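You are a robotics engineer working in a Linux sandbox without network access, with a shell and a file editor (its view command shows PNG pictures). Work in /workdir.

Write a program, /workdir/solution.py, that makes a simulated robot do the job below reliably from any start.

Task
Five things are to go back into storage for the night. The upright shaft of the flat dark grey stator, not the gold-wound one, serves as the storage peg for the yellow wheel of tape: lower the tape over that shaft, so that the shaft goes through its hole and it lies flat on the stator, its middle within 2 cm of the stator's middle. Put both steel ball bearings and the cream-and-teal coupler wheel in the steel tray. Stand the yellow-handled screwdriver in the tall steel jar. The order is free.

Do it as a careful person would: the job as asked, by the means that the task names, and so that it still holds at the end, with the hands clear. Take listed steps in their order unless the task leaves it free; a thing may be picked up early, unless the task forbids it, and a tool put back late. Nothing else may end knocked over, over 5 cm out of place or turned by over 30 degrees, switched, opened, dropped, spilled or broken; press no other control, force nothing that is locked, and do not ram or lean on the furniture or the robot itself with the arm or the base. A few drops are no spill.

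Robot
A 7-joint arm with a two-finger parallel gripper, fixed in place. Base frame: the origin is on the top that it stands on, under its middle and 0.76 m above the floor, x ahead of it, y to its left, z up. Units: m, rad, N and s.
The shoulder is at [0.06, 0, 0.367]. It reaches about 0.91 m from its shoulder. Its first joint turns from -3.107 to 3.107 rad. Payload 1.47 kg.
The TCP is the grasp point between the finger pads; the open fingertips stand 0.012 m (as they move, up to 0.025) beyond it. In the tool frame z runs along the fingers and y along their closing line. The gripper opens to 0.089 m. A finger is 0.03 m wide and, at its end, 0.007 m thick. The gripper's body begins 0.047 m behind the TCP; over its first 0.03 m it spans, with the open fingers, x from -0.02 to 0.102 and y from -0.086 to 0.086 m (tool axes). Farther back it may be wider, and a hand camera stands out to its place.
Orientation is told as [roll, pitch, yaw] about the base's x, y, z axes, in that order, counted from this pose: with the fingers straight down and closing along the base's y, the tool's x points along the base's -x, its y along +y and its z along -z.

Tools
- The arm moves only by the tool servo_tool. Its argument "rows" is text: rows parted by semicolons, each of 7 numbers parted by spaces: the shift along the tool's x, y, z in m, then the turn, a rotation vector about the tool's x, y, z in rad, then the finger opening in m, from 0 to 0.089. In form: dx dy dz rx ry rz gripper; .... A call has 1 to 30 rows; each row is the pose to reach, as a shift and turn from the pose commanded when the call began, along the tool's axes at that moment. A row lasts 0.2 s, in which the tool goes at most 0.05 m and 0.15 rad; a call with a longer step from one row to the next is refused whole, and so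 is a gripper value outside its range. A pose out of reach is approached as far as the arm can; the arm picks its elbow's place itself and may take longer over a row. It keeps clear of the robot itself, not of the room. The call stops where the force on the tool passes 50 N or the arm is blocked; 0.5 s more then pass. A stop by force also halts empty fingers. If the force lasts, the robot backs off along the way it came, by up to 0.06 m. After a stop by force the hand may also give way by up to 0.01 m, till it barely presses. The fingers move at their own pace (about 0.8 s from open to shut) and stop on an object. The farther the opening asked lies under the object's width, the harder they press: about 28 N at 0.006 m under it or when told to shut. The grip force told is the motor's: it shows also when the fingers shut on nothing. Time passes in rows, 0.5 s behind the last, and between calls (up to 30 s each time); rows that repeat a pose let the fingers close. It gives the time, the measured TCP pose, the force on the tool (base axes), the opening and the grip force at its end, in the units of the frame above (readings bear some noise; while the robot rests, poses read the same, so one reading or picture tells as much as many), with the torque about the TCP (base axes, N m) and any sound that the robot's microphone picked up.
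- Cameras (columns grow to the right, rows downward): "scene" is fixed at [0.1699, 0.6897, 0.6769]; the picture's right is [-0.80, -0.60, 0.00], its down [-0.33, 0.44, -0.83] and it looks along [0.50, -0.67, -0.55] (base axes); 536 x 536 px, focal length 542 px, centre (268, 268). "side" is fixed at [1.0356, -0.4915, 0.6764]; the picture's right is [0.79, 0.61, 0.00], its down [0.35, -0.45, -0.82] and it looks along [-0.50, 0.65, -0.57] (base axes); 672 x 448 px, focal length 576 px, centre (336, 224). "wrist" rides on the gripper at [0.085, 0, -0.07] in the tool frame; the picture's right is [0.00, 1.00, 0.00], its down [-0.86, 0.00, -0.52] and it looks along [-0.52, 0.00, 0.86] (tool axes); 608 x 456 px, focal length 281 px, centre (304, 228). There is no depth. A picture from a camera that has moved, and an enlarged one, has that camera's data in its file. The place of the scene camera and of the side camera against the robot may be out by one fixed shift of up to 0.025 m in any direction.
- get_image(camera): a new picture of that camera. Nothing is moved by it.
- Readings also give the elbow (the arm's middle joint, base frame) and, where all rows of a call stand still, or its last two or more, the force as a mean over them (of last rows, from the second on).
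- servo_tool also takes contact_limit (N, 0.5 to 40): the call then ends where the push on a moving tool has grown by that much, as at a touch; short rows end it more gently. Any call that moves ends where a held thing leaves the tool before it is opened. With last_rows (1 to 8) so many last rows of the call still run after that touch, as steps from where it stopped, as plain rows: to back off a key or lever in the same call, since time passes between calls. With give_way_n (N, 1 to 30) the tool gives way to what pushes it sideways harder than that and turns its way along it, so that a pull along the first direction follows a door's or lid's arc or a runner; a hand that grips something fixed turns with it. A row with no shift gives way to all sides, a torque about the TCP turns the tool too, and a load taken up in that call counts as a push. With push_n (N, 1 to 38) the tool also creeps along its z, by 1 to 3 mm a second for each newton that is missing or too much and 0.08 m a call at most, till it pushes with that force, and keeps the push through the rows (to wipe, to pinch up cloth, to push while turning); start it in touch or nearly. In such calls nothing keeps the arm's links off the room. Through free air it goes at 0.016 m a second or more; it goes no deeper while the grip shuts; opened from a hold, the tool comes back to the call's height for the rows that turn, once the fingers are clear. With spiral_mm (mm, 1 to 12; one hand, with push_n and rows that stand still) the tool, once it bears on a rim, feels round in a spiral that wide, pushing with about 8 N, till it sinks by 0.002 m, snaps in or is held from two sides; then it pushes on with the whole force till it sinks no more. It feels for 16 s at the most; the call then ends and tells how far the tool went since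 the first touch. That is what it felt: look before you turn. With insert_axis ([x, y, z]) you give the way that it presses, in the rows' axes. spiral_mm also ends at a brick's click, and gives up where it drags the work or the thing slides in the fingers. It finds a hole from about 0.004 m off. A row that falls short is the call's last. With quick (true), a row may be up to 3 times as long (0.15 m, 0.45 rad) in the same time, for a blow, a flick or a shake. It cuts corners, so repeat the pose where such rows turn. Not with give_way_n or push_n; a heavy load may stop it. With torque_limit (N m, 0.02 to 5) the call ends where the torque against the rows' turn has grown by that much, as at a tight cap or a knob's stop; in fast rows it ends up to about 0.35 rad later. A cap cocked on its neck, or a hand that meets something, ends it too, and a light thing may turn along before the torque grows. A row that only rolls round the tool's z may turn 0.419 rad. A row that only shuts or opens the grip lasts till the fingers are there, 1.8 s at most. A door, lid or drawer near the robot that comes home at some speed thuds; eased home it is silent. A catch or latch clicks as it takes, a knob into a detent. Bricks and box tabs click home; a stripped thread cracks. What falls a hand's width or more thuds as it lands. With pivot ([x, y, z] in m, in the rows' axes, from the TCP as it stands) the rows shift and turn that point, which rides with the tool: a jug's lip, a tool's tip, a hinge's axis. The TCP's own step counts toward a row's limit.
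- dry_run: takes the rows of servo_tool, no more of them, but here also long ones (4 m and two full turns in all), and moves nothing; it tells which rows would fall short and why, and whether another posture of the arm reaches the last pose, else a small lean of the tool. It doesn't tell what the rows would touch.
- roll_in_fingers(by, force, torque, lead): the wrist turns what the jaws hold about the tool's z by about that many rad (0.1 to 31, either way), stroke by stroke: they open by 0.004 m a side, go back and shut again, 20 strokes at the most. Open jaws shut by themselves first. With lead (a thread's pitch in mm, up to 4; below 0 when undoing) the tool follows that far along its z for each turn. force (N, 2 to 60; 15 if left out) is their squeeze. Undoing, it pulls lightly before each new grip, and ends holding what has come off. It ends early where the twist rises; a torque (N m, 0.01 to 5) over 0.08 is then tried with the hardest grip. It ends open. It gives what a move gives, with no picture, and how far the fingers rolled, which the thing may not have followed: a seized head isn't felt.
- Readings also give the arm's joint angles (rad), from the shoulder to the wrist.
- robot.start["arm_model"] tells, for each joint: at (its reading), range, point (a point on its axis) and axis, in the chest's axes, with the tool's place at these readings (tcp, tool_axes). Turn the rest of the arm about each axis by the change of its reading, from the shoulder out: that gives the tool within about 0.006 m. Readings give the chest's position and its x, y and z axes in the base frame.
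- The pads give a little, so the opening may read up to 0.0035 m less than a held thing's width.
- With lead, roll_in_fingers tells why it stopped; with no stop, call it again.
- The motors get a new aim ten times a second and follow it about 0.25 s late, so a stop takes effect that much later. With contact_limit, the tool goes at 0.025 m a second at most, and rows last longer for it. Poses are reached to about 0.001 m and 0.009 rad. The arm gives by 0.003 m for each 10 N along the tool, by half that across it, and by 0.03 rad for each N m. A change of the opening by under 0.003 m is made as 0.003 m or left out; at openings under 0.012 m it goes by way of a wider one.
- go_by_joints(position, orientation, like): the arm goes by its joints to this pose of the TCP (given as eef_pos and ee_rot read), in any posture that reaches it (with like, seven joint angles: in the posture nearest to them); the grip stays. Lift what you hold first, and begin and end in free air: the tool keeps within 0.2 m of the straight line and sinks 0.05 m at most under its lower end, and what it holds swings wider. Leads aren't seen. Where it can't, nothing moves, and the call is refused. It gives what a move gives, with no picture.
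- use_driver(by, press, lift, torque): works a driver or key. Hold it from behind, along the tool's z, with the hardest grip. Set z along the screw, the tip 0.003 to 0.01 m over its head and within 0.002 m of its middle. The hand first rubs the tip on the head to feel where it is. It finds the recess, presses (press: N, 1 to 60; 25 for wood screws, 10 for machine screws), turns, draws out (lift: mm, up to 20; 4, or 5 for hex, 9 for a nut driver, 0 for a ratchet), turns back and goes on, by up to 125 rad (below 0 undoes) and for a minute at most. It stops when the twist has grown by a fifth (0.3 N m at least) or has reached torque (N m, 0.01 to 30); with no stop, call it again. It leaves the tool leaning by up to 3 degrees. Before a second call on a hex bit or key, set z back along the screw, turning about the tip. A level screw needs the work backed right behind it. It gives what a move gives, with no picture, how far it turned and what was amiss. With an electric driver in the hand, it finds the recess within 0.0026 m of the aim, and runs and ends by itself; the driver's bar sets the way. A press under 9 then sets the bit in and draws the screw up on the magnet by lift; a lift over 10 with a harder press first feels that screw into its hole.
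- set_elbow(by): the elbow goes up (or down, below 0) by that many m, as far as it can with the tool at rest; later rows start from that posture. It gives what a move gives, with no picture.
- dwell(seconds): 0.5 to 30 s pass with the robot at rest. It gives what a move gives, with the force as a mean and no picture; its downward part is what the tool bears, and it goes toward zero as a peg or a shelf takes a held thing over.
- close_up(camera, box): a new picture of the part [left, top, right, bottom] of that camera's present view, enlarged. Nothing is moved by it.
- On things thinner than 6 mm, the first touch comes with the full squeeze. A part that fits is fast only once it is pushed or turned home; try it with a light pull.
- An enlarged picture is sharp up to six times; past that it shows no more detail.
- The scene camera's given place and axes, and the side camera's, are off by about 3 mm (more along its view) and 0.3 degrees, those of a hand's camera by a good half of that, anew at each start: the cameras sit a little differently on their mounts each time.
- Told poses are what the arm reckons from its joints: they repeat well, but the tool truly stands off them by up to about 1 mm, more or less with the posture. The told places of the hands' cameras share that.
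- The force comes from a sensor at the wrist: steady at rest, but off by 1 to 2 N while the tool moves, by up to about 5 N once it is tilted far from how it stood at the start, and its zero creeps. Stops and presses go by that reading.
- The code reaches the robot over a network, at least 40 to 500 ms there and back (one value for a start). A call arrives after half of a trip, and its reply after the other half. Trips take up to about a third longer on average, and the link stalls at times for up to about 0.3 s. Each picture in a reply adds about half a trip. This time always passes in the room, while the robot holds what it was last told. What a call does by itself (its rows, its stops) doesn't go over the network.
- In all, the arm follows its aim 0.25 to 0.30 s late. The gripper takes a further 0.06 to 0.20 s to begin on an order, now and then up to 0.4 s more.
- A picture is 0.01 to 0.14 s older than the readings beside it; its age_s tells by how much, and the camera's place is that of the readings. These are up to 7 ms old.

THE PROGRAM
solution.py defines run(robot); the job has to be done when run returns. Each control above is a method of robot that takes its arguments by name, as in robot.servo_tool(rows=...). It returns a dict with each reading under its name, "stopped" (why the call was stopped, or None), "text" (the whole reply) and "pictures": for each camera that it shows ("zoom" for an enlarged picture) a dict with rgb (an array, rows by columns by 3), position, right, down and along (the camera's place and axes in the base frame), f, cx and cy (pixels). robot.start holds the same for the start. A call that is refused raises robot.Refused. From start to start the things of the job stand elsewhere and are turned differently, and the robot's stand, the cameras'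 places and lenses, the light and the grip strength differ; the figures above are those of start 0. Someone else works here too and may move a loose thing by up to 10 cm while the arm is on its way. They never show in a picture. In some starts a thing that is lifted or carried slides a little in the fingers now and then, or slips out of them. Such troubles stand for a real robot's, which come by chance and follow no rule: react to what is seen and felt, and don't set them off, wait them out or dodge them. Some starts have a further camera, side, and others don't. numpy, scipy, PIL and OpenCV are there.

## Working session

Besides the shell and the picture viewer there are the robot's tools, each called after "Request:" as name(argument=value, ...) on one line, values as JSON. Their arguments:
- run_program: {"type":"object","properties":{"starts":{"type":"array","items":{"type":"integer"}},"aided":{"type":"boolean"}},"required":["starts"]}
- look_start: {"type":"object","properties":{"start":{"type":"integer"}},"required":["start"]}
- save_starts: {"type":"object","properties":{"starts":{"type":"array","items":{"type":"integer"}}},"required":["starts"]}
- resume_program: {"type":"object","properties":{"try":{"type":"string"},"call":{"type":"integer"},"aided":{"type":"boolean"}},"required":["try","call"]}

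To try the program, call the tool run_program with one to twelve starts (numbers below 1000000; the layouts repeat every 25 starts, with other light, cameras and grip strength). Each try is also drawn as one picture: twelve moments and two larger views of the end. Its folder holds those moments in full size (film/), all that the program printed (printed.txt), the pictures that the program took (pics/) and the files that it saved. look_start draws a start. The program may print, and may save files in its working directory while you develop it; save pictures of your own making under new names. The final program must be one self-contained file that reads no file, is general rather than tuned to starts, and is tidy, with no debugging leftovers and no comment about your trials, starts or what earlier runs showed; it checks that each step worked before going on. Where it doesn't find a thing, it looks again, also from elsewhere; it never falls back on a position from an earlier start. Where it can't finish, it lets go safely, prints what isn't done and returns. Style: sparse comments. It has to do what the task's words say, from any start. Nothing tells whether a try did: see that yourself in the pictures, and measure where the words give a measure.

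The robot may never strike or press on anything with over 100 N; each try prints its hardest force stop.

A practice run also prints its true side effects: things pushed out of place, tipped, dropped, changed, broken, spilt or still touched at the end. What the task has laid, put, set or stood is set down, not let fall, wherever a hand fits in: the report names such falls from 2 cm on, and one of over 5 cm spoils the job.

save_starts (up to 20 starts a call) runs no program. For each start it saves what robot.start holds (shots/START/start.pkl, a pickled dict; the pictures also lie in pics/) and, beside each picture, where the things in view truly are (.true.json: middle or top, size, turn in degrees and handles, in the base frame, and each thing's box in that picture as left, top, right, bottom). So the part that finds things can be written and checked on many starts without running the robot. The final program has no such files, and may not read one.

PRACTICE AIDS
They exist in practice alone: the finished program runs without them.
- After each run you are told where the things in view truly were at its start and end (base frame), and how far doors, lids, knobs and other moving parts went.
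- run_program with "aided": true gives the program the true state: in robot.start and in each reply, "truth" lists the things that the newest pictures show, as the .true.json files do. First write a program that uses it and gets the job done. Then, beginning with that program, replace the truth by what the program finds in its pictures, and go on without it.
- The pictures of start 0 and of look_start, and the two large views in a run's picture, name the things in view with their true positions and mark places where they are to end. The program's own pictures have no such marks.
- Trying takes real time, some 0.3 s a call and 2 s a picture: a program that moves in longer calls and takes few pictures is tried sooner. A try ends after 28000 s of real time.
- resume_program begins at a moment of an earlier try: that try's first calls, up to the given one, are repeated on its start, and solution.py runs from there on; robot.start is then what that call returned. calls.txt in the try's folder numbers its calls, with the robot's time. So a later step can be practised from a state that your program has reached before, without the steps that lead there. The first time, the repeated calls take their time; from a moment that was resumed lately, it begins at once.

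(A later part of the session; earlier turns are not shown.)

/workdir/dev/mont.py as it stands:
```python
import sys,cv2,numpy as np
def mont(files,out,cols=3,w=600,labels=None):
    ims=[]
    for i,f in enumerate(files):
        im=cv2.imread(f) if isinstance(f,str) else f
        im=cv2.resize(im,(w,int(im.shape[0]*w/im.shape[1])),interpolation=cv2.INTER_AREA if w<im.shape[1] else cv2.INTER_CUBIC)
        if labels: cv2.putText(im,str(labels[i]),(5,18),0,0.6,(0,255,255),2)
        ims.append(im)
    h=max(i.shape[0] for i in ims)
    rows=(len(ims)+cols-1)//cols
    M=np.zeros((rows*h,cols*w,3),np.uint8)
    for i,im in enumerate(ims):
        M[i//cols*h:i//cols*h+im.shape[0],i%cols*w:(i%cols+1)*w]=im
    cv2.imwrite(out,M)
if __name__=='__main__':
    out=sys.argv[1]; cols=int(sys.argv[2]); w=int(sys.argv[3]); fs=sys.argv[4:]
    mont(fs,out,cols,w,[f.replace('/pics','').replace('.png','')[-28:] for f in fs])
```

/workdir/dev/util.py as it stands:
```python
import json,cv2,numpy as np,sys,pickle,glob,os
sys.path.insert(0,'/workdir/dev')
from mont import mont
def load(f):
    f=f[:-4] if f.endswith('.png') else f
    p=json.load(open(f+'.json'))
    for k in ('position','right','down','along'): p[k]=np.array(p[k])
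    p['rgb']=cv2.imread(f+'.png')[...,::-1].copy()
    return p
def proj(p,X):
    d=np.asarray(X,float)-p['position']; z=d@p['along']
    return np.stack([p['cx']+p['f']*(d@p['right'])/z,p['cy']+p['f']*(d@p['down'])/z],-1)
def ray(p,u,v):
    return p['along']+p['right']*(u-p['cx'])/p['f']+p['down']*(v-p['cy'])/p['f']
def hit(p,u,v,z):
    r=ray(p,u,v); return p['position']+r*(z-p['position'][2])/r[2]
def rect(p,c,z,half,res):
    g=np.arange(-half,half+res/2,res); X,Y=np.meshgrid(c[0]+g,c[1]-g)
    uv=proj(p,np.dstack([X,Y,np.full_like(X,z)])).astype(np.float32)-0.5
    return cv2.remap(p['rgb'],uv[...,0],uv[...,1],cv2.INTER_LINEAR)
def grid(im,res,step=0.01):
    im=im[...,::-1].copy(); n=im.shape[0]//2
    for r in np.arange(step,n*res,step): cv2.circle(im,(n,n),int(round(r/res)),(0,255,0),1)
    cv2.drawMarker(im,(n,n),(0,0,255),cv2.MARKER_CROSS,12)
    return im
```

Request:
run_program(starts=[25,26,28,29,30,31,32,33,34,36,38,39], aided=true)

```text
start 25: the program ran to its end; ended at 11 s after 7 calls; force stops 0; side effects: none; picture: runs/006_start25/film.png
truly, at the start (base frame, m): insulating tape roll middle [0.717, 0.129, 0.009], turned -71.0 degrees; half-stripped stator middle [0.54, 0.284, 0.013], turned 8.0 degrees; ball bearing middle [0.569, 0.166, 0.005], turned -114.0 degrees; steel parts tray middle [0.77, -0.01, 0.018], turned 90.0 degrees; ball bearing middle [0.405, 0.128, 0.005], turned -16.0 degrees; mixer coupler middle [0.61, 0.09, 0.013], turned -118.0 degrees; yellow screwdriver middle [0.383, 0.036, 0.008], turned 70.0 degrees; steel mixer jar middle [0.903, 0.18, 0.061], turned 6.0 degrees; blue pipe stand middle [0.735, 0.338, 0.048], turned 0.0 degrees
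truly, at the end (base frame, m): insulating tape roll middle [0.717, 0.129, 0.009], turned -71.0 degrees; half-stripped stator middle [0.54, 0.284, 0.013], turned 8.0 degrees; ball bearing middle [0.569, 0.166, 0.005], turned -114.0 degrees; steel parts tray middle [0.77, -0.01, 0.018], turned 90.0 degrees; ball bearing middle [0.405, 0.128, 0.005], turned -16.0 degrees; mixer coupler middle [0.61, 0.09, 0.013], turned -118.0 degrees; yellow screwdriver middle [0.383, 0.036, 0.008], turned 70.0 degrees; steel mixer jar middle [0.903, 0.18, 0.061], turned 6.0 degrees; blue pipe stand middle [0.735, 0.338, 0.048], turned 0.0 degrees; 128 mm rewound stator middle [0.735, 0.344, 0.131], turned 0.0 degrees; rotor shell middle [0.735, 0.344, 0.12], turned 0.0 degrees; corrugated card pad middle [0.806, 0.246, 0.002], turned 0.0 degrees; marker cap middle [0.648, 0.291, 0.006], turned -45.0 degrees; stator shaft middle [0.54, 0.284, 0.046], slid to 0.0 (shut 0.0, open 0.01); blue motor shaft middle [0.599, 0.415, 0.077], turned to -0.0 degrees (shut 0.0, open 360.0)
truly, parts that move: stator shaft slides from 0 (shut) to 10 (open) mm: 0 at the start, 0 to 0 on the way, 0 at the end; blue motor shaft turns from 0 (shut) to 360 (open) degrees: -0 at the start, -0 to -0 on the way, -0 at the end
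[[-0.438, -0.468, 0.527, 2.426, 0.337, 0.85, -0.26], [-0.012, 0.063, 0.649]] [0.2591, -0.0239, 0.588]

start 26: the program ran to its end; ended at 10 s after 7 calls; force stops 0; side effects: none; picture: runs/006_start26/film.png
truly, at the start (base frame, m): insulating tape roll middle [0.657, 0.151, 0.009], turned -172.0 degrees; half-stripped stator middle [0.49, 0.284, 0.013], turned 8.0 degrees; ball bearing middle [0.56, 0.085, 0.005], turned -15.0 degrees; steel parts tray middle [0.753, 0.003, 0.018], turned 97.0 degrees; ball bearing middle [0.488, 0.16, 0.005], turned -80.0 degrees; mixer coupler middle [0.541, -0.049, 0.013], turned -163.0 degrees; yellow screwdriver middle [0.333, 0.036, 0.008], turned 70.0 degrees; steel mixer jar middle [0.837, 0.182, 0.061], turned -169.0 degrees; blue pipe stand middle [0.685, 0.338, 0.048], turned 0.0 degrees
truly, at the end (base frame, m): insulating tape roll middle [0.657, 0.151, 0.009], turned -172.0 degrees; half-stripped stator middle [0.49, 0.284, 0.013], turned 8.0 degrees; ball bearing middle [0.56, 0.085, 0.005], turned -15.0 degrees; steel parts tray middle [0.753, 0.003, 0.018], turned 97.0 degrees; ball bearing middle [0.488, 0.16, 0.005], turned -80.0 degrees; mixer coupler middle [0.541, -0.049, 0.013], turned -163.0 degrees; yellow screwdriver middle [0.333, 0.036, 0.008], turned 70.0 degrees; steel mixer jar middle [0.837, 0.182, 0.061], turned -169.0 degrees; blue pipe stand middle [0.685, 0.338, 0.048], turned 0.0 degrees; 128 mm rewound stator middle [0.685, 0.344, 0.131], turned 0.0 degrees; rotor shell middle [0.685, 0.344, 0.12], turned 0.0 degrees; corrugated card pad middle [0.756, 0.246, 0.002], turned 0.0 degrees; marker cap middle [0.598, 0.291, 0.006], turned -45.0 degrees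; club hammer middle [1.014, 0.173, 0.02], turned -91.0 degrees; stator shaft middle [0.49, 0.284, 0.046], slid to 0.0 (shut 0.0, open 0.01)
truly, parts that move: stator shaft slides from 0 (shut) to 10 (open) mm: 0 at the start, 0 to 0 on the way, 0 at the end; blue motor shaft turns from 0 (shut) to 360 (open) degrees: -0 at the start, -0 to -0 on the way, -0 at the end
[[-0.417, -0.469, 0.529, 2.429, 0.34, 0.843, -0.26], [-0.0139, 0.0619, 0.6489]] [0.2601, -0.023, 0.5871]

start 28: the program ran to its end; ended at 9 s after 7 calls; force stops 0; side effects: none; picture: runs/006_start28/film.png
truly, at the start (base frame, m): insulating tape roll middle [0.624, 0.155, 0.009], turned -84.0 degrees; half-stripped stator middle [0.49, 0.284, 0.013], turned 8.0 degrees; ball bearing middle [0.622, 0.234, 0.005], turned -167.0 degrees; steel parts tray middle [0.72, -0.01, 0.018], turned 90.0 degrees; ball bearing middle [0.498, 0.173, 0.005], turned 172.0 degrees; mixer coupler middle [0.561, 0.052, 0.013], turned 49.0 degrees; yellow screwdriver middle [0.333, 0.036, 0.008], turned 70.0 degrees; steel mixer jar middle [0.863, 0.151, 0.061], turned -160.0 degrees; blue pipe stand middle [0.685, 0.338, 0.048], turned 0.0 degrees
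truly, at the end (base frame, m): insulating tape roll middle [0.624, 0.155, 0.009], turned -84.0 degrees; half-stripped stator middle [0.49, 0.284, 0.013], turned 8.0 degrees; ball bearing middle [0.622, 0.234, 0.005], turned -167.0 degrees; steel parts tray middle [0.72, -0.01, 0.018], turned 90.0 degrees; ball bearing middle [0.498, 0.173, 0.005], turned 172.0 degrees; mixer coupler middle [0.561, 0.052, 0.013], turned 49.0 degrees; yellow screwdriver middle [0.333, 0.036, 0.008], turned 70.0 degrees; steel mixer jar middle [0.863, 0.151, 0.061], turned -160.0 degrees; blue pipe stand middle [0.685, 0.338, 0.048], turned 0.0 degrees; 128 mm rewound stator middle [0.685, 0.344, 0.131], turned 0.0 degrees; rotor shell middle [0.685, 0.344, 0.12], turned 0.0 degrees; corrugated card pad middle [0.756, 0.246, 0.002], turned 0.0 degrees; marker cap middle [0.598, 0.291, 0.006], turned -45.0 degrees; club hammer middle [1.014, 0.173, 0.02], turned -91.0 degrees
truly, parts that move: stator shaft slides from 0 (shut) to 10 (open) mm: 0 at the start, 0 to 0 on the way, 0 at the end; blue motor shaft turns from 0 (shut) to 360 (open) degrees: -0 at the start, -0 to -0 on the way, -0 at the end
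[[-0.435, -0.471, 0.536, 2.424, 0.34, 0.852, -0.264], [-0.013, 0.0631, 0.6492]] [0.2591, -0.0221, 0.5869]

start 29: the program ran to its end; ended at 9 s after 7 calls; force stops 0; side effects: none; picture: runs/006_start29/film.png
truly, at the start (base frame, m): insulating tape roll middle [0.643, 0.187, 0.009], turned -1.0 degrees; half-stripped stator middle [0.49, 0.284, 0.013], turned 8.0 degrees; ball bearing middle [0.606, 0.062, 0.005], turned 65.0 degrees; steel parts tray middle [0.781, -0.011, 0.018], turned 89.0 degrees; ball bearing middle [0.402, 0.129, 0.005], turned 40.0 degrees; mixer coupler middle [0.585, -0.064, 0.013], turned -6.0 degrees; yellow screwdriver middle [0.333, 0.036, 0.008], turned 70.0 degrees; steel mixer jar middle [0.868, 0.17, 0.061], turned -127.0 degrees; blue pipe stand middle [0.726, 0.356, 0.048], turned -82.0 degrees
truly, at the end (base frame, m): insulating tape roll middle [0.643, 0.187, 0.009], turned -1.0 degrees; half-stripped stator middle [0.49, 0.284, 0.013], turned 8.0 degrees; ball bearing middle [0.606, 0.062, 0.005], turned 65.0 degrees; steel parts tray middle [0.781, -0.011, 0.018], turned 89.0 degrees; ball bearing middle [0.402, 0.129, 0.005], turned 40.0 degrees; mixer coupler middle [0.585, -0.064, 0.013], turned -6.0 degrees; yellow screwdriver middle [0.333, 0.036, 0.008], turned 70.0 degrees; steel mixer jar middle [0.868, 0.17, 0.061], turned -127.0 degrees; blue pipe stand middle [0.726, 0.356, 0.048], turned -82.0 degrees; 128 mm rewound stator middle [0.732, 0.357, 0.131], turned -82.0 degrees; rotor shell middle [0.732, 0.357, 0.12], turned -82.0 degrees; corrugated card pad middle [0.756, 0.246, 0.002], turned 0.0 degrees; marker cap middle [0.598, 0.291, 0.006], turned -45.0 degrees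; club hammer middle [1.014, 0.173, 0.02], turned -91.0 degrees
truly, parts that move: stator shaft slides from 0 (shut) to 10 (open) mm: 0 at the start, 0 to 0 on the way, 0 at the end; blue motor shaft turns from 0 (shut) to 360 (open) degrees: -0 at the start, -0 to -0 on the way, -0 at the end
[[-0.436, -0.473, 0.531, 2.431, 0.337, 0.845, -0.258], [-0.0131, 0.0641, 0.648]] [0.2588, -0.024, 0.588]

start 30: the program ran to its end; ended at 8 s after 7 calls; force stops 0; side effects: none; picture: runs/006_start30/film.png
truly, at the start (base frame, m): insulating tape roll middle [0.521, 0.116, 0.009], turned -66.0 degrees; half-stripped stator middle [0.49, 0.284, 0.013], turned 8.0 degrees; ball bearing middle [0.642, 0.231, 0.005], turned 87.0 degrees; steel parts tray middle [0.72, -0.01, 0.018], turned 90.0 degrees; ball bearing middle [0.455, 0.145, 0.005], turned -8.0 degrees; mixer coupler middle [0.488, -0.081, 0.013], turned -47.0 degrees; yellow screwdriver middle [0.333, 0.036, 0.008], turned 70.0 degrees; steel mixer jar middle [0.845, 0.175, 0.061], turned -82.0 degrees; blue pipe stand middle [0.685, 0.338, 0.048], turned 0.0 degrees; test probe middle [0.366, 0.168, 0.003], turned 90.0 degrees; test lead middle [0.31, 0.288, 0.028]; test probe middle [0.373, 0.188, 0.003], turned 90.0 degrees; test lead middle [0.319, 0.298, 0.03]; stator shaft middle [0.49, 0.284, 0.046], slid to 0.0 (shut 0.0, open 0.01); sound bar power key middle [0.223, 0.341, 0.05], slid to -0.0 (shut 0.0, open 0.002); slot paper offcut middle [0.241, 0.268, 0.0], its own corners [[0.23, 0.248, 0.0], [0.262, 0.276, 0.0], [0.251, 0.288, 0.0], [0.22, 0.26, 0.0]], 100% lying open
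truly, at the end (base frame, m): insulating tape roll middle [0.521, 0.116, 0.009], turned -66.0 degrees; half-stripped stator middle [0.49, 0.284, 0.013], turned 8.0 degrees; ball bearing middle [0.642, 0.231, 0.005], turned 87.0 degrees; steel parts tray middle [0.72, -0.01, 0.018], turned 90.0 degrees; ball bearing middle [0.455, 0.145, 0.005], turned -8.0 degrees; mixer coupler middle [0.488, -0.081, 0.013], turned -47.0 degrees; yellow screwdriver middle [0.333, 0.036, 0.008], turned 70.0 degrees; steel mixer jar middle [0.845, 0.175, 0.061], turned -82.0 degrees; blue pipe stand middle [0.685, 0.338, 0.048], turned 0.0 degrees; 128 mm rewound stator middle [0.685, 0.344, 0.131], turned 0.0 degrees; rotor shell middle [0.685, 0.344, 0.12], turned 0.0 degrees; corrugated card pad middle [0.756, 0.246, 0.002], turned 0.0 degrees; marker cap middle [0.598, 0.291, 0.006], turned -45.0 degrees; club hammer middle [1.014, 0.173, 0.02], turned -91.0 degrees
truly, parts that move: stator shaft slides from 0 (shut) to 10 (open) mm: 0 at the start, 0 to 0 on the way, 0 at the end; sound bar power key slides from 0 (shut) to 2 (open) mm: -0 at the start, -0 to -0 on the way, -0 at the end; blue motor shaft turns from 0 (shut) to 360 (open) degrees: -0 at the start, -0 to -0 on the way, -0 at the end
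[[-0.438, -0.469, 0.539, 2.423, 0.337, 0.853, -0.257], [-0.0119, 0.0639, 0.6491]] [0.259, -0.0221, 0.587]

start 31: the program ran to its end; ended at 8 s after 7 calls; force stops 0; side effects: none; picture: runs/006_start31/film.png
truly, at the start (base frame, m): insulating tape roll middle [0.619, 0.151, 0.009], turned -9.0 degrees; half-stripped stator middle [0.54, 0.284, 0.013], turned 8.0 degrees; ball bearing middle [0.493, -0.071, 0.005], turned 132.0 degrees; steel parts tray middle [0.77, -0.01, 0.018], turned 90.0 degrees; ball bearing middle [0.591, -0.009, 0.005], turned -102.0 degrees; mixer coupler middle [0.563, 0.057, 0.013], turned 4.0 degrees; yellow screwdriver middle [0.383, 0.036, 0.008], turned 70.0 degrees; steel mixer jar middle [0.89, 0.18, 0.061], turned 12.0 degrees; blue pipe stand middle [0.735, 0.338, 0.048], turned 0.0 degrees; test probe middle [0.416, 0.168, 0.003], turned 90.0 degrees; test probe middle [0.423, 0.188, 0.003], turned 90.0 degrees; test lead middle [0.36, 0.288, 0.028]; test lead middle [0.369, 0.298, 0.03]; stator shaft middle [0.54, 0.284, 0.046], slid to 0.0 (shut 0.0, open 0.01)
truly, at the end (base frame, m): insulating tape roll middle [0.619, 0.151, 0.009], turned -9.0 degrees; half-stripped stator middle [0.54, 0.284, 0.013], turned 8.0 degrees; ball bearing middle [0.493, -0.071, 0.005], turned 132.0 degrees; steel parts tray middle [0.77, -0.01, 0.018], turned 90.0 degrees; ball bearing middle [0.591, -0.009, 0.005], turned -102.0 degrees; mixer coupler middle [0.563, 0.057, 0.013], turned 4.0 degrees; yellow screwdriver middle [0.383, 0.036, 0.008], turned 70.0 degrees; steel mixer jar middle [0.89, 0.18, 0.061], turned 12.0 degrees; blue pipe stand middle [0.735, 0.338, 0.048], turned 0.0 degrees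; 128 mm rewound stator middle [0.735, 0.344, 0.131], turned 0.0 degrees; rotor shell middle [0.735, 0.344, 0.12], turned 0.0 degrees; corrugated card pad middle [0.806, 0.246, 0.002], turned 0.0 degrees; marker cap middle [0.648, 0.291, 0.006], turned -45.0 degrees; stator shaft middle [0.54, 0.284, 0.046], slid to 0.0 (shut 0.0, open 0.01); blue motor shaft middle [0.599, 0.415, 0.077], turned to -0.0 degrees (shut 0.0, open 360.0)
truly, parts that move: stator shaft slides from 0 (shut) to 10 (open) mm: 0 at the start, 0 to 0 on the way, 0 at the end; blue motor shaft turns from 0 (shut) to 360 (open) degrees: -0 at the start, -0 to -0 on the way, -0 at the end
[[-0.436, -0.468, 0.525, 2.426, 0.337, 0.846, -0.26], [-0.0118, 0.063, 0.649]] [0.258, -0.0242, 0.5879]

start 32: the program ran to its end; ended at 10 s after 7 calls; force stops 0; side effects: none; picture: runs/006_start32/film.png
truly, at the start (base frame, m): insulating tape roll middle [0.732, 0.211, 0.009], turned 163.0 degrees; half-stripped stator middle [0.591, 0.252, 0.013], turned 84.0 degrees; ball bearing middle [0.362, 0.213, 0.005], turned 148.0 degrees; steel parts tray middle [0.825, -0.041, 0.018], turned -94.0 degrees; ball bearing middle [0.633, -0.042, 0.005], turned 67.0 degrees; mixer coupler middle [0.727, 0.122, 0.013], turned -62.0 degrees; yellow screwdriver middle [0.433, 0.036, 0.008], turned 70.0 degrees; steel mixer jar middle [0.924, 0.165, 0.061], turned 66.0 degrees; blue pipe stand middle [0.86, 0.342, 0.049], turned 89.0 degrees
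truly, at the end (base frame, m): insulating tape roll middle [0.732, 0.211, 0.009], turned 163.0 degrees; half-stripped stator middle [0.591, 0.252, 0.013], turned 84.0 degrees; ball bearing middle [0.362, 0.213, 0.005], turned 148.0 degrees; steel parts tray middle [0.825, -0.041, 0.018], turned -94.0 degrees; ball bearing middle [0.633, -0.042, 0.005], turned 67.0 degrees; mixer coupler middle [0.727, 0.122, 0.013], turned -62.0 degrees; yellow screwdriver middle [0.433, 0.036, 0.008], turned 70.0 degrees; steel mixer jar middle [0.924, 0.165, 0.061], turned 66.0 degrees; blue pipe stand middle [0.86, 0.342, 0.049], turned 89.0 degrees; 128 mm rewound stator middle [0.854, 0.343, 0.132], turned 89.0 degrees; rotor shell middle [0.854, 0.343, 0.121], turned 89.0 degrees; corrugated card pad middle [0.856, 0.246, 0.001], turned 0.0 degrees; stator shaft middle [0.591, 0.252, 0.046], slid to 0.0 (shut 0.0, open 0.01); marker cap middle [0.698, 0.291, 0.006], turned -45.0 degrees
truly, parts that move: stator shaft slides from 0 (shut) to 10 (open) mm: 0 at the start, 0 to 0 on the way, 0 at the end
[[-0.456, -0.459, 0.494, 2.428, 0.312, 0.843, -0.243], [-0.0089, 0.061, 0.6501]] [0.256, -0.0342, 0.5881]

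start 33: the program ran to its end; ended at 9 s after 7 calls; force stops 0; side effects: none; picture: runs/006_start33/film.png
truly, at the start (base frame, m): insulating tape roll middle [0.609, -0.292, 0.009], turned -46.0 degrees; half-stripped stator middle [0.547, -0.145, 0.013], turned -37.0 degrees; ball bearing middle [0.353, -0.353, 0.005], turned -107.0 degrees; steel parts tray middle [0.468, -0.51, 0.018], turned 136.0 degrees; ball bearing middle [0.33, -0.447, 0.005], turned 3.0 degrees; mixer coupler middle [0.483, -0.268, 0.013], turned 47.0 degrees; yellow screwdriver middle [0.261, -0.21, 0.008], turned 25.0 degrees; steel mixer jar middle [0.588, -0.657, 0.061], turned -149.0 degrees; blue pipe stand middle [0.723, -0.245, 0.048], turned -45.0 degrees
truly, at the end (base frame, m): insulating tape roll middle [0.609, -0.292, 0.009], turned -46.0 degrees; half-stripped stator middle [0.547, -0.145, 0.013], turned -37.0 degrees; ball bearing middle [0.353, -0.353, 0.005], turned -107.0 degrees; steel parts tray middle [0.468, -0.51, 0.018], turned 136.0 degrees; ball bearing middle [0.33, -0.447, 0.005], turned 3.0 degrees; mixer coupler middle [0.483, -0.268, 0.013], turned 47.0 degrees; yellow screwdriver middle [0.261, -0.21, 0.008], turned 25.0 degrees; steel mixer jar middle [0.588, -0.657, 0.061], turned -149.0 degrees; blue pipe stand middle [0.723, -0.245, 0.048], turned -45.0 degrees; 128 mm rewound stator middle [0.728, -0.241, 0.131], turned -45.0 degrees; rotor shell middle [0.728, -0.241, 0.12], turned -45.0 degrees; corrugated card pad middle [0.708, -0.36, 0.002], turned -45.0 degrees; marker cap middle [0.629, -0.217, 0.006], turned -90.0 degrees; club hammer middle [0.839, -0.594, 0.02], turned -136.0 degrees
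truly, parts that move: stator shaft slides from 0 (shut) to 10 (open) mm: 0 at the start, 0 to 0 on the way, 0 at the end; blue motor shaft turns from 0 (shut) to 360 (open) degrees: -0 at the start, -0 to -0 on the way, -0 at the end
[[-0.113, -0.473, -0.546, 2.426, -0.354, 0.852, 0.267], [-0.0361, -0.017, 0.6481]] [0.2431, -0.084, 0.5861]

start 34: the program ran to its end; ended at 8 s after 7 calls; force stops 0; side effects: none; picture: runs/006_start34/film.png
truly, at the start (base frame, m): insulating tape roll middle [0.737, 0.161, 0.009], turned -102.0 degrees; half-stripped stator middle [0.59, 0.284, 0.013], turned 8.0 degrees; ball bearing middle [0.63, 0.013, 0.005], turned -24.0 degrees; steel parts tray middle [0.82, -0.01, 0.018], turned 90.0 degrees; ball bearing middle [0.33, 0.182, 0.005], turned -102.0 degrees; mixer coupler middle [0.636, -0.064, 0.013], turned 61.0 degrees; yellow screwdriver middle [0.433, 0.036, 0.008], turned 70.0 degrees; steel mixer jar middle [0.84, 0.148, 0.062], turned 0.0 degrees; blue pipe stand middle [0.785, 0.338, 0.048], turned 0.0 degrees
truly, at the end (base frame, m): insulating tape roll middle [0.737, 0.161, 0.009], turned -102.0 degrees; half-stripped stator middle [0.59, 0.284, 0.013], turned 8.0 degrees; ball bearing middle [0.63, 0.013, 0.005], turned -24.0 degrees; steel parts tray middle [0.82, -0.01, 0.018], turned 90.0 degrees; ball bearing middle [0.33, 0.182, 0.005], turned -102.0 degrees; mixer coupler middle [0.636, -0.064, 0.013], turned 61.0 degrees; yellow screwdriver middle [0.433, 0.036, 0.008], turned 70.0 degrees; steel mixer jar middle [0.84, 0.148, 0.062], turned 0.0 degrees; blue pipe stand middle [0.785, 0.338, 0.048], turned 0.0 degrees; 128 mm rewound stator middle [0.785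, 0.344, 0.131], turned 0.0 degrees; rotor shell middle [0.785, 0.344, 0.12], turned 0.0 degrees; corrugated card pad middle [0.856, 0.246, 0.001], turned 0.0 degrees; marker cap middle [0.698, 0.291, 0.006], turned -45.0 degrees; stator shaft middle [0.59, 0.284, 0.046], slid to 0.0 (shut 0.0, open 0.01); blue motor shaft middle [0.649, 0.415, 0.077], turned to -0.0 degrees (shut 0.0, open 360.0)
truly, parts that move: stator shaft slides from 0 (shut) to 10 (open) mm: 0 at the start, 0 to 0 on the way, 0 at the end; sound bar power key slides from 0 (shut) to 2 (open) mm: -0 at the start, -0 to -0 on the way, -0 at the end; blue motor shaft turns from 0 (shut) to 360 (open) degrees: -0 at the start, -0 to -0 on the way, -0 at the end
[[-0.457, -0.469, 0.536, 2.424, 0.337, 0.852, -0.262], [-0.011, 0.0652, 0.649]] [0.2582, -0.0259, 0.5881]

start 36: the program ran to its end; ended at 10 s after 7 calls; force stops 0; side effects: none; picture: runs/006_start36/film.png
truly, at the start (base frame, m): insulating tape roll middle [0.671, 0.127, 0.009], turned 94.0 degrees; half-stripped stator middle [0.59, 0.284, 0.013], turned 8.0 degrees; ball bearing middle [0.37, 0.133, 0.005], turned -174.0 degrees; steel parts tray middle [0.82, -0.01, 0.018], turned 90.0 degrees; ball bearing middle [0.538, -0.083, 0.005], turned -125.0 degrees; mixer coupler middle [0.649, 0.045, 0.013], turned 104.0 degrees; yellow screwdriver middle [0.433, 0.036, 0.008], turned 70.0 degrees; steel mixer jar middle [0.804, 0.138, 0.061], turned 1.0 degrees; blue pipe stand middle [0.785, 0.338, 0.048], turned 0.0 degrees; 130 mm rewound stator middle [0.384, 0.58, 0.338], turned 0.0 degrees; 130 mm burnt stator middle [0.384, 0.58, 0.312], turned 46.0 degrees; 130 mm old stator middle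 [0.383, 0.581, 0.287], turned 10.0 degrees; 130 mm old stator middle [0.383, 0.58, 0.262], turned -133.0 degrees; split pin packet middle [0.5, 0.574, 0.278], turned 20.0 degrees; 130 mm burnt stator middle [0.382, 0.58, 0.237], turned 94.0 degrees; 124 mm rewound stator middle [0.515, 0.576, 0.263], turned 0.0 degrees
truly, at the end (base frame, m): insulating tape roll middle [0.671, 0.127, 0.009], turned 94.0 degrees; half-stripped stator middle [0.59, 0.284, 0.013], turned 8.0 degrees; ball bearing middle [0.37, 0.133, 0.005], turned -174.0 degrees; steel parts tray middle [0.82, -0.01, 0.018], turned 90.0 degrees; ball bearing middle [0.538, -0.083, 0.005], turned -125.0 degrees; mixer coupler middle [0.649, 0.045, 0.013], turned 104.0 degrees; yellow screwdriver middle [0.433, 0.036, 0.008], turned 70.0 degrees; steel mixer jar middle [0.804, 0.138, 0.061], turned 1.0 degrees; blue pipe stand middle [0.785, 0.338, 0.048], turned 0.0 degrees; 128 mm rewound stator middle [0.785, 0.344, 0.131], turned 0.0 degrees; rotor shell middle [0.785, 0.344, 0.12], turned 0.0 degrees; corrugated card pad middle [0.856, 0.246, 0.002], turned 0.0 degrees; marker cap middle [0.698, 0.291, 0.006], turned -45.0 degrees; stator shaft middle [0.59, 0.284, 0.046], slid to 0.0 (shut 0.0, open 0.01); blue motor shaft middle [0.649, 0.415, 0.077], turned to -0.0 degrees (shut 0.0, open 360.0)
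truly, parts that move: stator shaft slides from 0 (shut) to 10 (open) mm: 0 at the start, 0 to 0 on the way, 0 at the end; sound bar power key slides from 0 (shut) to 2 (open) mm: -0 at the start, -0 to -0 on the way, -0 at the end; blue motor shaft turns from 0 (shut) to 360 (open) degrees: -0 at the start, -0 to -0 on the way, -0 at the end
[[-0.436, -0.463, 0.517, 2.424, 0.326, 0.85, -0.25], [-0.0111, 0.062, 0.65]] [0.259, -0.028, 0.5872]

start 38: the program ran to its end; ended at 11 s after 7 calls; force stops 0; side effects: none; picture: runs/006_start38/film.png
truly, at the start (base frame, m): insulating tape roll middle [0.714, 0.192, 0.009], turned 164.0 degrees; half-stripped stator middle [0.59, 0.284, 0.013], turned 8.0 degrees; ball bearing middle [0.608, 0.169, 0.005], turned 79.0 degrees; steel parts tray middle [0.836, -0.025, 0.018], turned 72.0 degrees; ball bearing middle [0.664, 0.107, 0.005], turned -113.0 degrees; mixer coupler middle [0.606, -0.08, 0.013], turned -149.0 degrees; yellow screwdriver middle [0.433, 0.036, 0.008], turned 70.0 degrees; steel mixer jar middle [0.848, 0.154, 0.062], turned -95.0 degrees; blue pipe stand middle [0.894, 0.359, 0.049], turned 2.0 degrees; test probe middle [0.466, 0.168, 0.003], turned 90.0 degrees; test probe middle [0.473, 0.188, 0.003], turned 90.0 degrees
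truly, at the end (base frame, m): insulating tape roll middle [0.714, 0.192, 0.009], turned 164.0 degrees; half-stripped stator middle [0.59, 0.284, 0.013], turned 8.0 degrees; ball bearing middle [0.608, 0.169, 0.005], turned 79.0 degrees; steel parts tray middle [0.836, -0.025, 0.018], turned 72.0 degrees; ball bearing middle [0.664, 0.107, 0.005], turned -113.0 degrees; mixer coupler middle [0.606, -0.08, 0.013], turned -149.0 degrees; yellow screwdriver middle [0.433, 0.036, 0.008], turned 70.0 degrees; steel mixer jar middle [0.848, 0.154, 0.062], turned -95.0 degrees; blue pipe stand middle [0.894, 0.359, 0.049], turned 2.0 degrees; 128 mm rewound stator middle [0.895, 0.366, 0.132], turned 2.0 degrees; rotor shell middle [0.894, 0.366, 0.121], turned 2.0 degrees; corrugated card pad middle [0.856, 0.246, 0.001], turned 0.0 degrees; marker cap middle [0.698, 0.291, 0.006], turned -45.0 degrees; stator shaft middle [0.59, 0.284, 0.046], slid to 0.0 (shut 0.0, open 0.01); blue motor shaft middle [0.649, 0.415, 0.077], turned to -0.0 degrees (shut 0.0, open 360.0)
truly, parts that move: stator shaft slides from 0 (shut) to 10 (open) mm: 0 at the start, 0 to 0 on the way, 0 at the end; blue motor shaft turns from 0 (shut) to 360 (open) degrees: -0 at the start, -0 to -0 on the way, -0 at the end
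[[-0.449, -0.466, 0.513, 2.431, 0.33, 0.841, -0.25], [-0.0109, 0.0631, 0.649]] [0.2569, -0.0271, 0.5882]

start 39: the program ran to its end; ended at 8 s after 7 calls; force stops 0; side effects: none; picture: runs/006_start39/film.png
truly, at the start (base frame, m): insulating tape roll middle [0.613, 0.08, 0.009], turned 21.0 degrees; half-stripped stator middle [0.54, 0.284, 0.013], turned 8.0 degrees; ball bearing middle [0.582, 0.158, 0.005], turned 169.0 degrees; steel parts tray middle [0.77, -0.01, 0.018], turned 90.0 degrees; ball bearing middle [0.29, 0.151, 0.005], turned 55.0 degrees; mixer coupler middle [0.529, -0.085, 0.013], turned -81.0 degrees; yellow screwdriver middle [0.383, 0.036, 0.008], turned 70.0 degrees; steel mixer jar middle [0.761, 0.154, 0.062], turned 108.0 degrees; blue pipe stand middle [0.735, 0.338, 0.048], turned 0.0 degrees
truly, at the end (base frame, m): insulating tape roll middle [0.613, 0.08, 0.009], turned 21.0 degrees; half-stripped stator middle [0.54, 0.284, 0.013], turned 8.0 degrees; ball bearing middle [0.582, 0.158, 0.005], turned 169.0 degrees; steel parts tray middle [0.77, -0.01, 0.018], turned 90.0 degrees; ball bearing middle [0.29, 0.151, 0.005], turned 55.0 degrees; mixer coupler middle [0.529, -0.085, 0.013], turned -81.0 degrees; yellow screwdriver middle [0.383, 0.036, 0.008], turned 70.0 degrees; steel mixer jar middle [0.761, 0.154, 0.062], turned 108.0 degrees; blue pipe stand middle [0.735, 0.338, 0.048], turned 0.0 degrees; 128 mm rewound stator middle [0.735, 0.344, 0.131], turned 0.0 degrees; rotor shell middle [0.735, 0.344, 0.12], turned 0.0 degrees; corrugated card pad middle [0.806, 0.246, 0.001], turned 0.0 degrees; marker cap middle [0.648, 0.291, 0.006], turned -45.0 degrees; stator shaft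 middle [0.54, 0.284, 0.046], slid to 0.0 (shut 0.0, open 0.01); blue motor shaft middle [0.599, 0.415, 0.077], turned to -0.0 degrees (shut 0.0, open 360.0)
truly, parts that move: stator shaft slides from 0 (shut) to 10 (open) mm: 0 at the start, 0 to 0 on the way, 0 at the end; blue motor shaft turns from 0 (shut) to 360 (open) degrees: -0 at the start, -0 to -0 on the way, -0 at the end
[[-0.436, -0.468, 0.525, 2.426, 0.337, 0.846, -0.262], [-0.0119, 0.063, 0.649]] [0.2588, -0.023, 0.5871]
```

```bash
cd /workdir; cat > dev/see0.py <<'E'
import cv2, numpy as np
def project(pic, pts):
    d = np.asarray(pts, float) - pic["position"]
    depth = np.maximum(d @ pic["along"], 1e-3)
    return np.stack([pic["cx"] + pic["f"] * (d @ pic["right"]) / depth,
                     pic["cy"] + pic["f"] * (d @ pic["down"]) / depth], -1)

def hand_mask(pic):
    m=np.full(pic['rgb'].shape[:2],255,np.uint8)
    if abs(pic['f']-281)<3:
        L=np.array([[168,266],[194,266],[208,312],[205,345],[160,420],[0,456],[0,425],[55,375],[100,355]])
        cv2.fillPoly(m,[L,L*[-1,1]+[608,0]],0); m[418:]=0
    return m

class Plan:
    def __init__(s, pic, z, mid, half, res):
        n=int(half/res); s.res=res; s.z=z; s.origin=np.array(mid[:2])-n*res
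        c=s.origin; corners=np.array([[0,0,z],[res,0,z],[0,res,z]])+[c[0],c[1],0]
        K=np.array([[pic['f'],0,pic['cx']-.5],[0,pic['f'],pic['cy']-.5],[0,0,1]])@np.array([pic['right'],pic['down'],pic['along']])
        H=K@np.array([[res,0,0],[0,res,0],corners[0]-pic['position']]).T
        fl=cv2.WARP_INVERSE_MAP|cv2.INTER_LINEAR
        px=np.linalg.norm(np.r_[mid[:2],z]-pic['position'])/pic['f']
        img=pic['rgb'].astype(np.float32)
        if res>px: img=cv2.GaussianBlur(img,(0,0),0.45*res/px)
        s.rgb=cv2.warpPerspective(img,H,(2*n+1,2*n+1),flags=fl,borderMode=cv2.BORDER_REPLICATE)
        g=np.arange(2*n+1)
        s.seen=(cv2.warpPerspective(pic['mask'],H,(2*n+1,2*n+1),flags=fl)>250)&(H[2,0]*g+H[2,1]*g[:,None]+H[2,2]>0.02)
        s.blur=max(1.0,0.6*px/res)
    def xy(s,col,row): return s.origin+s.res*np.array([col,row])
    def px(s,xy): return (np.asarray(xy)[...,:2]-s.origin)/s.res
    def grid(s,r):
        k=int(r/s.res)+3; x,y=np.meshgrid(*[np.arange(-k,k+1)*s.res]*2)
        return np.hypot(x,y),np.arctan2(y,x)
    def band(s,lo,hi):
        r,a=s.grid(hi); w=np.clip((r-lo)/s.res+.5,0,1)*np.clip((hi-r)/s.res+.5,0,1)
        return w/w.sum(),a
    def mean(s,img,lo,hi): return corr(img,s.band(lo,hi)[0])
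    def slope(s,ch,floor=0.03):
        ch=cv2.GaussianBlur(ch,(0,0),s.blur)
        gx,gy=cv2.Sobel(ch,-1,1,0)/8,cv2.Sobel(ch,-1,0,1)/8
        mag=np.hypot(gx,gy)
        k=s.seen/(np.sqrt(mag**2+(floor/s.blur)**2))
        return (gx*k).astype(np.float32),(gy*k).astype(np.float32)
    def outward(s,g,r,w=None):
        w=w or s.res*0.6
        k,a=s.band(r-w,r+w)
        return corr(g[0],k*np.cos(a))+corr(g[1],k*np.sin(a))
    def edges(s,floor=0.03):
        L=cv2.GaussianBlur(np.log(s.rgb+12),(0,0),s.blur*0.8)
        gx,gy=cv2.Sobel(L,-1,1,0)/8,cv2.Sobel(L,-1,0,1)/8
        a,b,m=(gx*gx-gy*gy).mean(2),(2*gx*gy).mean(2),(gx*gx+gy*gy).mean(2)
        a,b,m=[cv2.GaussianBlur(v,(0,0),s.blur*0.8) for v in (a,b,m)]
        k=s.seen/(m+(floor/s.blur)**2)
        return (a*k).astype(np.float32),(b*k).astype(np.float32)
    def rim(s,e,r,w=None):
        w=w or s.res*0.6
        k,a=s.band(r-w,r+w)
        return corr(e[0],k*np.cos(2*a))+corr(e[1],k*np.sin(2*a))
def corr(img,k): return cv2.filter2D(img.astype(np.float32),-1,k.astype(np.float32),borderType=cv2.BORDER_CONSTANT)
def ramp(x,a,b): return np.clip((x-a)/(b-a),0,1)

def feats(P,kind):
    L=np.log(P.rgb+12); F={}
    def col(lo,hi,tag):
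        m=P.mean(L,lo,hi); F[tag+'rg']=m[...,0]-m[...,1]; F[tag+'gb']=m[...,1]-m[...,2]; F[tag+'g']=m[...,1]
        F[tag+'sd']=np.sqrt(np.maximum(P.mean(L[...,1]**2,lo,hi)-m[...,1]**2,0))
    if kind=='bearing':
        g=P.slope(L[...,2]); F['o']=-P.outward(g,0.0155); F['i']=P.outward(g,0.0058); col(0.0085,0.013,'')
        F['s']=np.minimum(F['o'],F['i']); F['vis']=P.mean(P.seen,0,0.018)
    if kind=='coupler':
        g=P.slope(L[...,1]); F['o']=-P.outward(g,0.0253); F['i']=P.outward(g,0.0087); col(0.012,0.021,'')
        F['s']=np.minimum(F['o'],F['i']);F['vis']=P.mean(P.seen,0,0.028)
    if kind=='tape':
        g=P.slope(L[...,1]); F['o']=-P.outward(g,0.0257); F['i']=P.outward(g,0.0172); col(0.0205,0.024,'')
        F['o2']=P.rim(P.edges(),0.0257)
        F['s']=np.minimum(np.maximum(F['o'],F['o2']),F['i']);F['vis']=P.mean(P.seen,0,0.028)
    if kind=='stator':
        k,a=P.band(0.048,0.057); col(0.048,0.057,''); col(0.012,0.028,'c'); col(0.033,0.041,'w')
        e=P.edges(); F['o']=P.rim(e,0.0605)
        G=L[...,2]; sd=np.sqrt(np.maximum(corr(G*G,k)-corr(G,k)**2,0))+0.03
        F['h']=np.hypot(corr(G,k*np.cos(14*a)),corr(G,k*np.sin(14*a)))/sd
        F['s']=F['h']*1.5;F['vis']=P.mean(P.seen,0,0.062)
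    if kind=='jar':
        e=P.edges(); F['o']=P.rim(e,0.0535); col(0,0.046,''); F['s']=F['o'];F['vis']=P.mean(P.seen,0.05,0.056)
        F['tex']=P.mean(np.hypot(*e),0,0.046)
    if kind=='stand':
        e=P.edges(); F['o']=P.rim(e,0.078); col(0.035,0.058,''); F['s']=F['o'];F['vis']=P.mean(P.seen,0.05,0.056)
    return F
E
cat > dev/data.py <<'E'
from util import *
NM={'bearing':'ball bearing','coupler':'mixer coupler','tape':'insulating tape roll','stator':'half-stripped stator','jar':'steel mixer jar','tray':'steel parts tray','driver':'yellow screwdriver','stand':'blue pipe stand'}
def surveys():
    for f in sorted(glob.glob('/workdir/runs/00[56]_*/log.pkl')):
        log=pickle.load(open(f,'rb'))
        T={}
        for e in log:
            for t in e[2]: T[(t['name'],tuple(np.round(t['centre'],2)))]=t
        yield f.split('/')[-2],[(e[0],e[1]) for e in log],list(T.values())
def shots():
    for s in range(40):
        st=pickle.load(open(f'/workdir/shots/{s}/start.pkl','rb')); T={}
        for f in glob.glob(f'/workdir/shots/{s}/pics/*.true.json'):
            for t in json.load(open(f))['things']: T[(t['name'],tuple(t['centre']))]=t
        yield str(s),list(st['pictures'].items()),list(T.values())
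def where(T,k): return [np.array(t['centre']) for t in T if t['name']==NM[k]]
E
cat > dev/ev0.py <<'E'
from data import *
from see0 import *
from scipy.ndimage import maximum_filter
Z={'bearing':0.01,'coupler':0.026,'tape':0.018,'stator':0.021,'jar':0.122}
RES={'bearing':0.001,'coupler':0.0015,'tape':0.0012,'stator':0.0015,'jar':0.002}
out={}
for kind in sys.argv[1:]:
    pos=[];neg=[]
    for name,pics,T in surveys():
        for i,(c,p) in enumerate(pics):
            if c!='wrist' or i<3: continue
            p['mask']=hand_mask(p)
            P=Plan(p,Z[kind],p['position'][:2],0.5,RES[kind]); F=feats(P,kind)
            S=F['s']*(F['vis']>0.97)
            W=where(T,kind)
            for w in W:
                u,v=np.round(P.px(w)).astype(int); k=int(0.006/P.res)
                if not(k<=u<S.shape[0]-k and k<=v<S.shape[0]-k) or F['vis'][v,u]<0.99: continue
                sub=S[v-k:v+k+1,u-k:u+k+1]; j=np.unravel_index(sub.argmax(),sub.shape); v2,u2=v-k+j[0],u-k+j[1]
                pos.append(dict({a:F[a][v2,u2] for a in F},err=np.linalg.norm(P.xy(u2,v2)-w[:2])*1000,n=(name,i)))
            for v,u in np.argwhere((S==maximum_filter(S,15))&(S>0.35)):
                if min(np.linalg.norm(P.xy(u,v)-w[:2]) for w in W)>0.012: neg.append(dict({a:F[a][v,u] for a in F},n=(name,i,np.round(P.xy(u,v),2).tolist())))
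    print('==',kind,len(pos),len(neg))
    for a in pos[0]:
        if a!='n': print('  ',a,np.round(np.percentile([q[a] for q in pos],[0,5,50,95,100]),2))
    for q in sorted(pos,key=lambda q:q['s'])[:2]: print(' POS',' '.join(f'{a}={b:.2f}' if a!='n' else str(b) for a,b in q.items()))
    for q in sorted(neg,key=lambda q:-q['s'])[:5]: print(' NEG',' '.join(f'{a}={b:.2f}' if a!='n' else str(b) for a,b in q.items()))
E
time python3 dev/ev0.py bearing coupler tape stator jar
```

```text
== bearing 51 1626
   o [0.98 0.98 0.99 0.99 0.99]
   i [0.96 0.98 0.99 0.99 1.  ]
   rg [-0.04 -0.02  0.    0.03  0.05]
   gb [-0.01 -0.    0.02  0.06  0.08]
   g [4.97 5.22 5.49 5.59 5.59]
   sd [0.   0.   0.02 0.07 0.11]
   s [0.96 0.98 0.99 0.99 0.99]
   vis [1. 1. 1. 1. 1.]
   err [0.14 0.22 1.92 3.87 4.06]
 POS o=0.98 i=0.96 rg=0.00 gb=0.00 g=5.59 sd=0.00 s=0.96 vis=1.00 err=3.53 ('006_start36', 3)
 POS o=0.98 i=0.97 rg=0.00 gb=0.01 g=5.59 sd=0.00 s=0.97 vis=1.00 err=4.06 ('006_start36', 3)
 NEG o=0.69 i=0.67 rg=0.17 gb=0.23 g=4.65 sd=0.50 s=0.67 vis=1.00 ('006_start36', 5, [1.12, 0.41])
 NEG o=0.65 i=0.83 rg=0.15 gb=0.06 g=4.96 sd=0.19 s=0.65 vis=1.00 ('006_start30', 5, [0.82, 0.59])
 NEG o=0.65 i=0.72 rg=0.21 gb=0.22 g=4.83 sd=0.28 s=0.65 vis=1.00 ('006_start38', 5, [0.96, 0.53])
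 NEG o=0.68 i=0.64 rg=0.09 gb=0.17 g=4.35 sd=0.53 s=0.64 vis=1.00 ('006_start38', 5, [1.12, 0.41])
 NEG o=0.63 i=0.66 rg=0.26 gb=0.27 g=5.05 sd=0.29 s=0.63 vis=1.00 ('006_start36', 4, [0.87, 0.5])
== coupler 22 664
   o [0.75 0.94 0.98 0.98 0.98]
   i [0.99 0.99 0.99 1.   1.  ]
   rg [-0.04 -0.04  0.    0.05  0.05]
   gb [0.   0.1  0.13 0.18 0.19]
   g [5.21 5.28 5.36 5.58 5.59]
   sd [0.   0.   0.02 0.03 0.07]
   s [0.75 0.94 0.98 0.98 0.98]
   vis [1. 1. 1. 1. 1.]
   err [0.2  0.31 2.14 3.67 4.52]
 POS o=0.75 i=0.99 rg=-0.00 gb=0.00 g=5.59 sd=0.00 s=0.75 vis=1.00 err=2.21 ('005_start12', 3)
 POS o=0.94 i=0.99 rg=0.00 gb=0.13 g=5.47 sd=0.02 s=0.94 vis=1.00 err=2.25 ('006_start30', 3)
 NEG o=0.70 i=0.71 rg=0.04 gb=0.35 g=4.97 sd=0.43 s=0.70 vis=1.00 ('005_start2', 3, [0.72, 0.19])
 NEG o=0.73 i=0.69 rg=0.05 gb=0.29 g=4.93 sd=0.47 s=0.69 vis=1.00 ('005_start2', 5, [0.72, 0.2])
 NEG o=0.98 i=0.65 rg=0.08 gb=0.07 g=5.31 sd=0.19 s=0.65 vis=1.00 ('006_start28', 3, [0.28, 0.35])
 NEG o=0.64 i=0.64 rg=0.11 gb=0.35 g=5.15 sd=0.42 s=0.64 vis=1.00 ('006_start36', 3, [0.67, 0.13])
 NEG o=0.68 i=0.63 rg=0.09 gb=0.32 g=4.77 sd=0.47 s=0.63 vis=1.00 ('006_start33', 3, [0.6, -0.3])
== tape 29 222
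   o [0.97 0.98 0.99 0.99 0.99]
   i [0.98 0.98 0.99 0.99 0.99]
   rg [0.   0.06 0.1  0.12 0.13]
   gb [0.36 0.39 0.49 0.63 0.68]
   g [5.04 5.05 5.27 5.45 5.58]
   sd [0.01 0.03 0.05 0.1  0.11]
   o2 [0.91 0.92 0.96 0.97 0.97]
   s [0.97 0.98 0.99 0.99 0.99]
   vis [1. 1. 1. 1. 1.]
   err [0.22 0.44 2.04 4.41 5.45]
 POS o=0.97 i=0.99 rg=0.08 gb=0.56 g=5.04 sd=0.10 o2=0.91 s=0.97 vis=1.00 err=3.28 ('006_start33', 4)
 POS o=0.98 i=0.99 rg=0.08 gb=0.55 g=5.17 sd=0.04 o2=0.93 s=0.98 vis=1.00 err=1.89 ('006_start32', 4)
 NEG o=0.99 i=0.92 rg=0.06 gb=0.04 g=5.43 sd=0.21 o2=0.95 s=0.92 vis=1.00 ('006_start34', 3, [0.38, 0.36])
 NEG o=0.99 i=0.92 rg=0.01 gb=0.02 g=5.47 sd=0.17 o2=0.95 s=0.92 vis=1.00 ('005_start2', 3, [0.39, 0.35])
 NEG o=0.97 i=0.89 rg=0.04 gb=0.03 g=5.22 sd=0.25 o2=0.92 s=0.89 vis=1.00 ('006_start32', 3, [0.38, 0.36])
 NEG o=0.98 i=0.86 rg=0.07 gb=0.05 g=5.39 sd=0.28 o2=0.92 s=0.86 vis=1.00 ('006_start25', 3, [0.33, 0.35])
 NEG o=0.97 i=0.86 rg=0.07 gb=0.06 g=5.28 sd=0.23 o2=0.91 s=0.86 vis=1.00 ('006_start39', 3, [0.33, 0.36])
== stator 14 35
   rg [0.06 0.07 0.12 0.15 0.15]
   gb [0.09 0.1  0.14 0.18 0.19]
   g [4.18 4.2  4.35 4.72 4.86]
   sd [0.31 0.32 0.4  0.47 0.47]
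   crg [0.03 0.05 0.09 0.12 0.12]
   cgb [0.04 0.05 0.07 0.11 0.11]
   cg [4.17 4.17 4.32 4.68 4.82]
   csd [0.28 0.3  0.41 0.48 0.48]
   wrg [0.24 0.25 0.31 0.35 0.38]
   wgb [0.11 0.12 0.14 0.19 0.19]
   wg [3.85 3.87 4.06 4.42 4.44]
   wsd [0.36 0.38 0.52 0.58 0.58]
   o [0.09 0.09 0.16 0.24 0.27]
   h [0.49 0.49 0.5  0.51 0.51]
   s [0.73 0.74 0.75 0.77 0.77]
   vis [1. 1. 1. 1. 1.]
   err [0.54 0.66 2.88 4.59 4.83]
 POS rg=0.12 gb=0.16 g=4.37 sd=0.36 crg=0.10 cgb=0.10 cg=4.32 csd=0.35 wrg=0.29 wgb=0.17 wg=4.11 wsd=0.45 o=0.12 h=0.49 s=0.73 vis=1.00 err=0.72 ('006_start28', 3)
 POS rg=0.11 gb=0.13 g=4.40 sd=0.33 crg=0.08 cgb=0.08 cg=4.36 csd=0.30 wrg=0.27 wgb=0.14 wg=4.17 wsd=0.40 o=0.09 h=0.49 s=0.74 vis=1.00 err=3.48 ('006_start30', 3)
 NEG rg=0.14 gb=0.15 g=4.60 sd=0.30 crg=0.17 cgb=0.13 cg=4.58 csd=0.06 wrg=0.17 wgb=0.20 wg=4.57 wsd=0.12 o=-0.06 h=0.27 s=0.40 vis=1.00 ('005_start2', 5, [0.69, 0.14])
 NEG rg=0.16 gb=0.20 g=4.59 sd=0.31 crg=0.20 cgb=0.16 cg=4.55 csd=0.07 wrg=0.19 wgb=0.26 wg=4.58 wsd=0.12 o=-0.04 h=0.26 s=0.39 vis=1.00 ('005_start2', 3, [0.69, 0.14])
 NEG rg=0.14 gb=0.38 g=4.77 sd=0.34 crg=0.19 cgb=0.59 cg=5.05 csd=0.25 wrg=0.16 wgb=0.44 wg=4.85 wsd=0.29 o=0.04 h=0.26 s=0.38 vis=1.00 ('005_start2', 3, [0.68, 0.24])
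 NEG rg=0.25 gb=0.22 g=4.42 sd=0.36 crg=0.26 cgb=0.21 cg=4.50 csd=0.38 wrg=0.33 wgb=0.29 wg=4.53 wsd=0.35 o=0.16 h=0.25 s=0.38 vis=0.98 ('006_start29', 5, [0.68, 0.48])
 NEG rg=0.16 gb=0.10 g=4.50 sd=0.37 crg=0.23 cgb=0.14 cg=4.47 csd=0.04 wrg=0.20 wgb=0.12 wg=4.45 wsd=0.22 o=0.05 h=0.25 s=0.38 vis=1.00 ('006_start33', 3, [0.36, -0.41])
== jar 20 262
   o [0.8  0.81 0.84 0.87 0.87]
   rg [0.01 0.01 0.04 0.06 0.07]
   gb [0.01 0.01 0.03 0.06 0.07]
   g [4.72 4.73 5.02 5.19 5.19]
   sd [0.28 0.32 0.36 0.4  0.4 ]
   s [0.8  0.81 0.84 0.87 0.87]
   vis [1. 1. 1. 1. 1.]
   tex [0.46 0.47 0.57 0.64 0.65]
   err [1.   1.21 3.88 5.34 6.85]
 POS o=0.80 rg=0.02 gb=0.03 g=4.75 sd=0.36 s=0.80 vis=1.00 tex=0.52 err=5.26 ('006_start38', 4)
 POS o=0.81 rg=0.03 gb=0.04 g=4.81 sd=0.33 s=0.81 vis=1.00 tex=0.49 err=4.01 ('006_start30', 4)
 NEG o=0.69 rg=-0.15 gb=-0.20 g=5.08 sd=0.37 s=0.69 vis=1.00 tex=0.73 ('005_start12', 3, [0.57, -0.12])
 NEG o=0.68 rg=0.24 gb=0.17 g=4.35 sd=0.17 s=0.68 vis=1.00 tex=0.49 ('006_start36', 5, [1.03, 0.47])
 NEG o=0.68 rg=0.22 gb=0.12 g=3.96 sd=0.17 s=0.68 vis=1.00 tex=0.51 ('006_start26', 5, [0.95, 0.48])
 NEG o=0.66 rg=0.17 gb=0.11 g=4.31 sd=0.17 s=0.66 vis=0.99 tex=0.53 ('006_start31', 5, [0.99, 0.47])
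 NEG o=0.64 rg=-0.10 gb=-0.14 g=4.60 sd=0.47 s=0.64 vis=1.00 tex=0.74 ('006_start34', 4, [0.65, 0.37])
real	1m5.514s
user	1m3.914s
sys	0m0.792s
```

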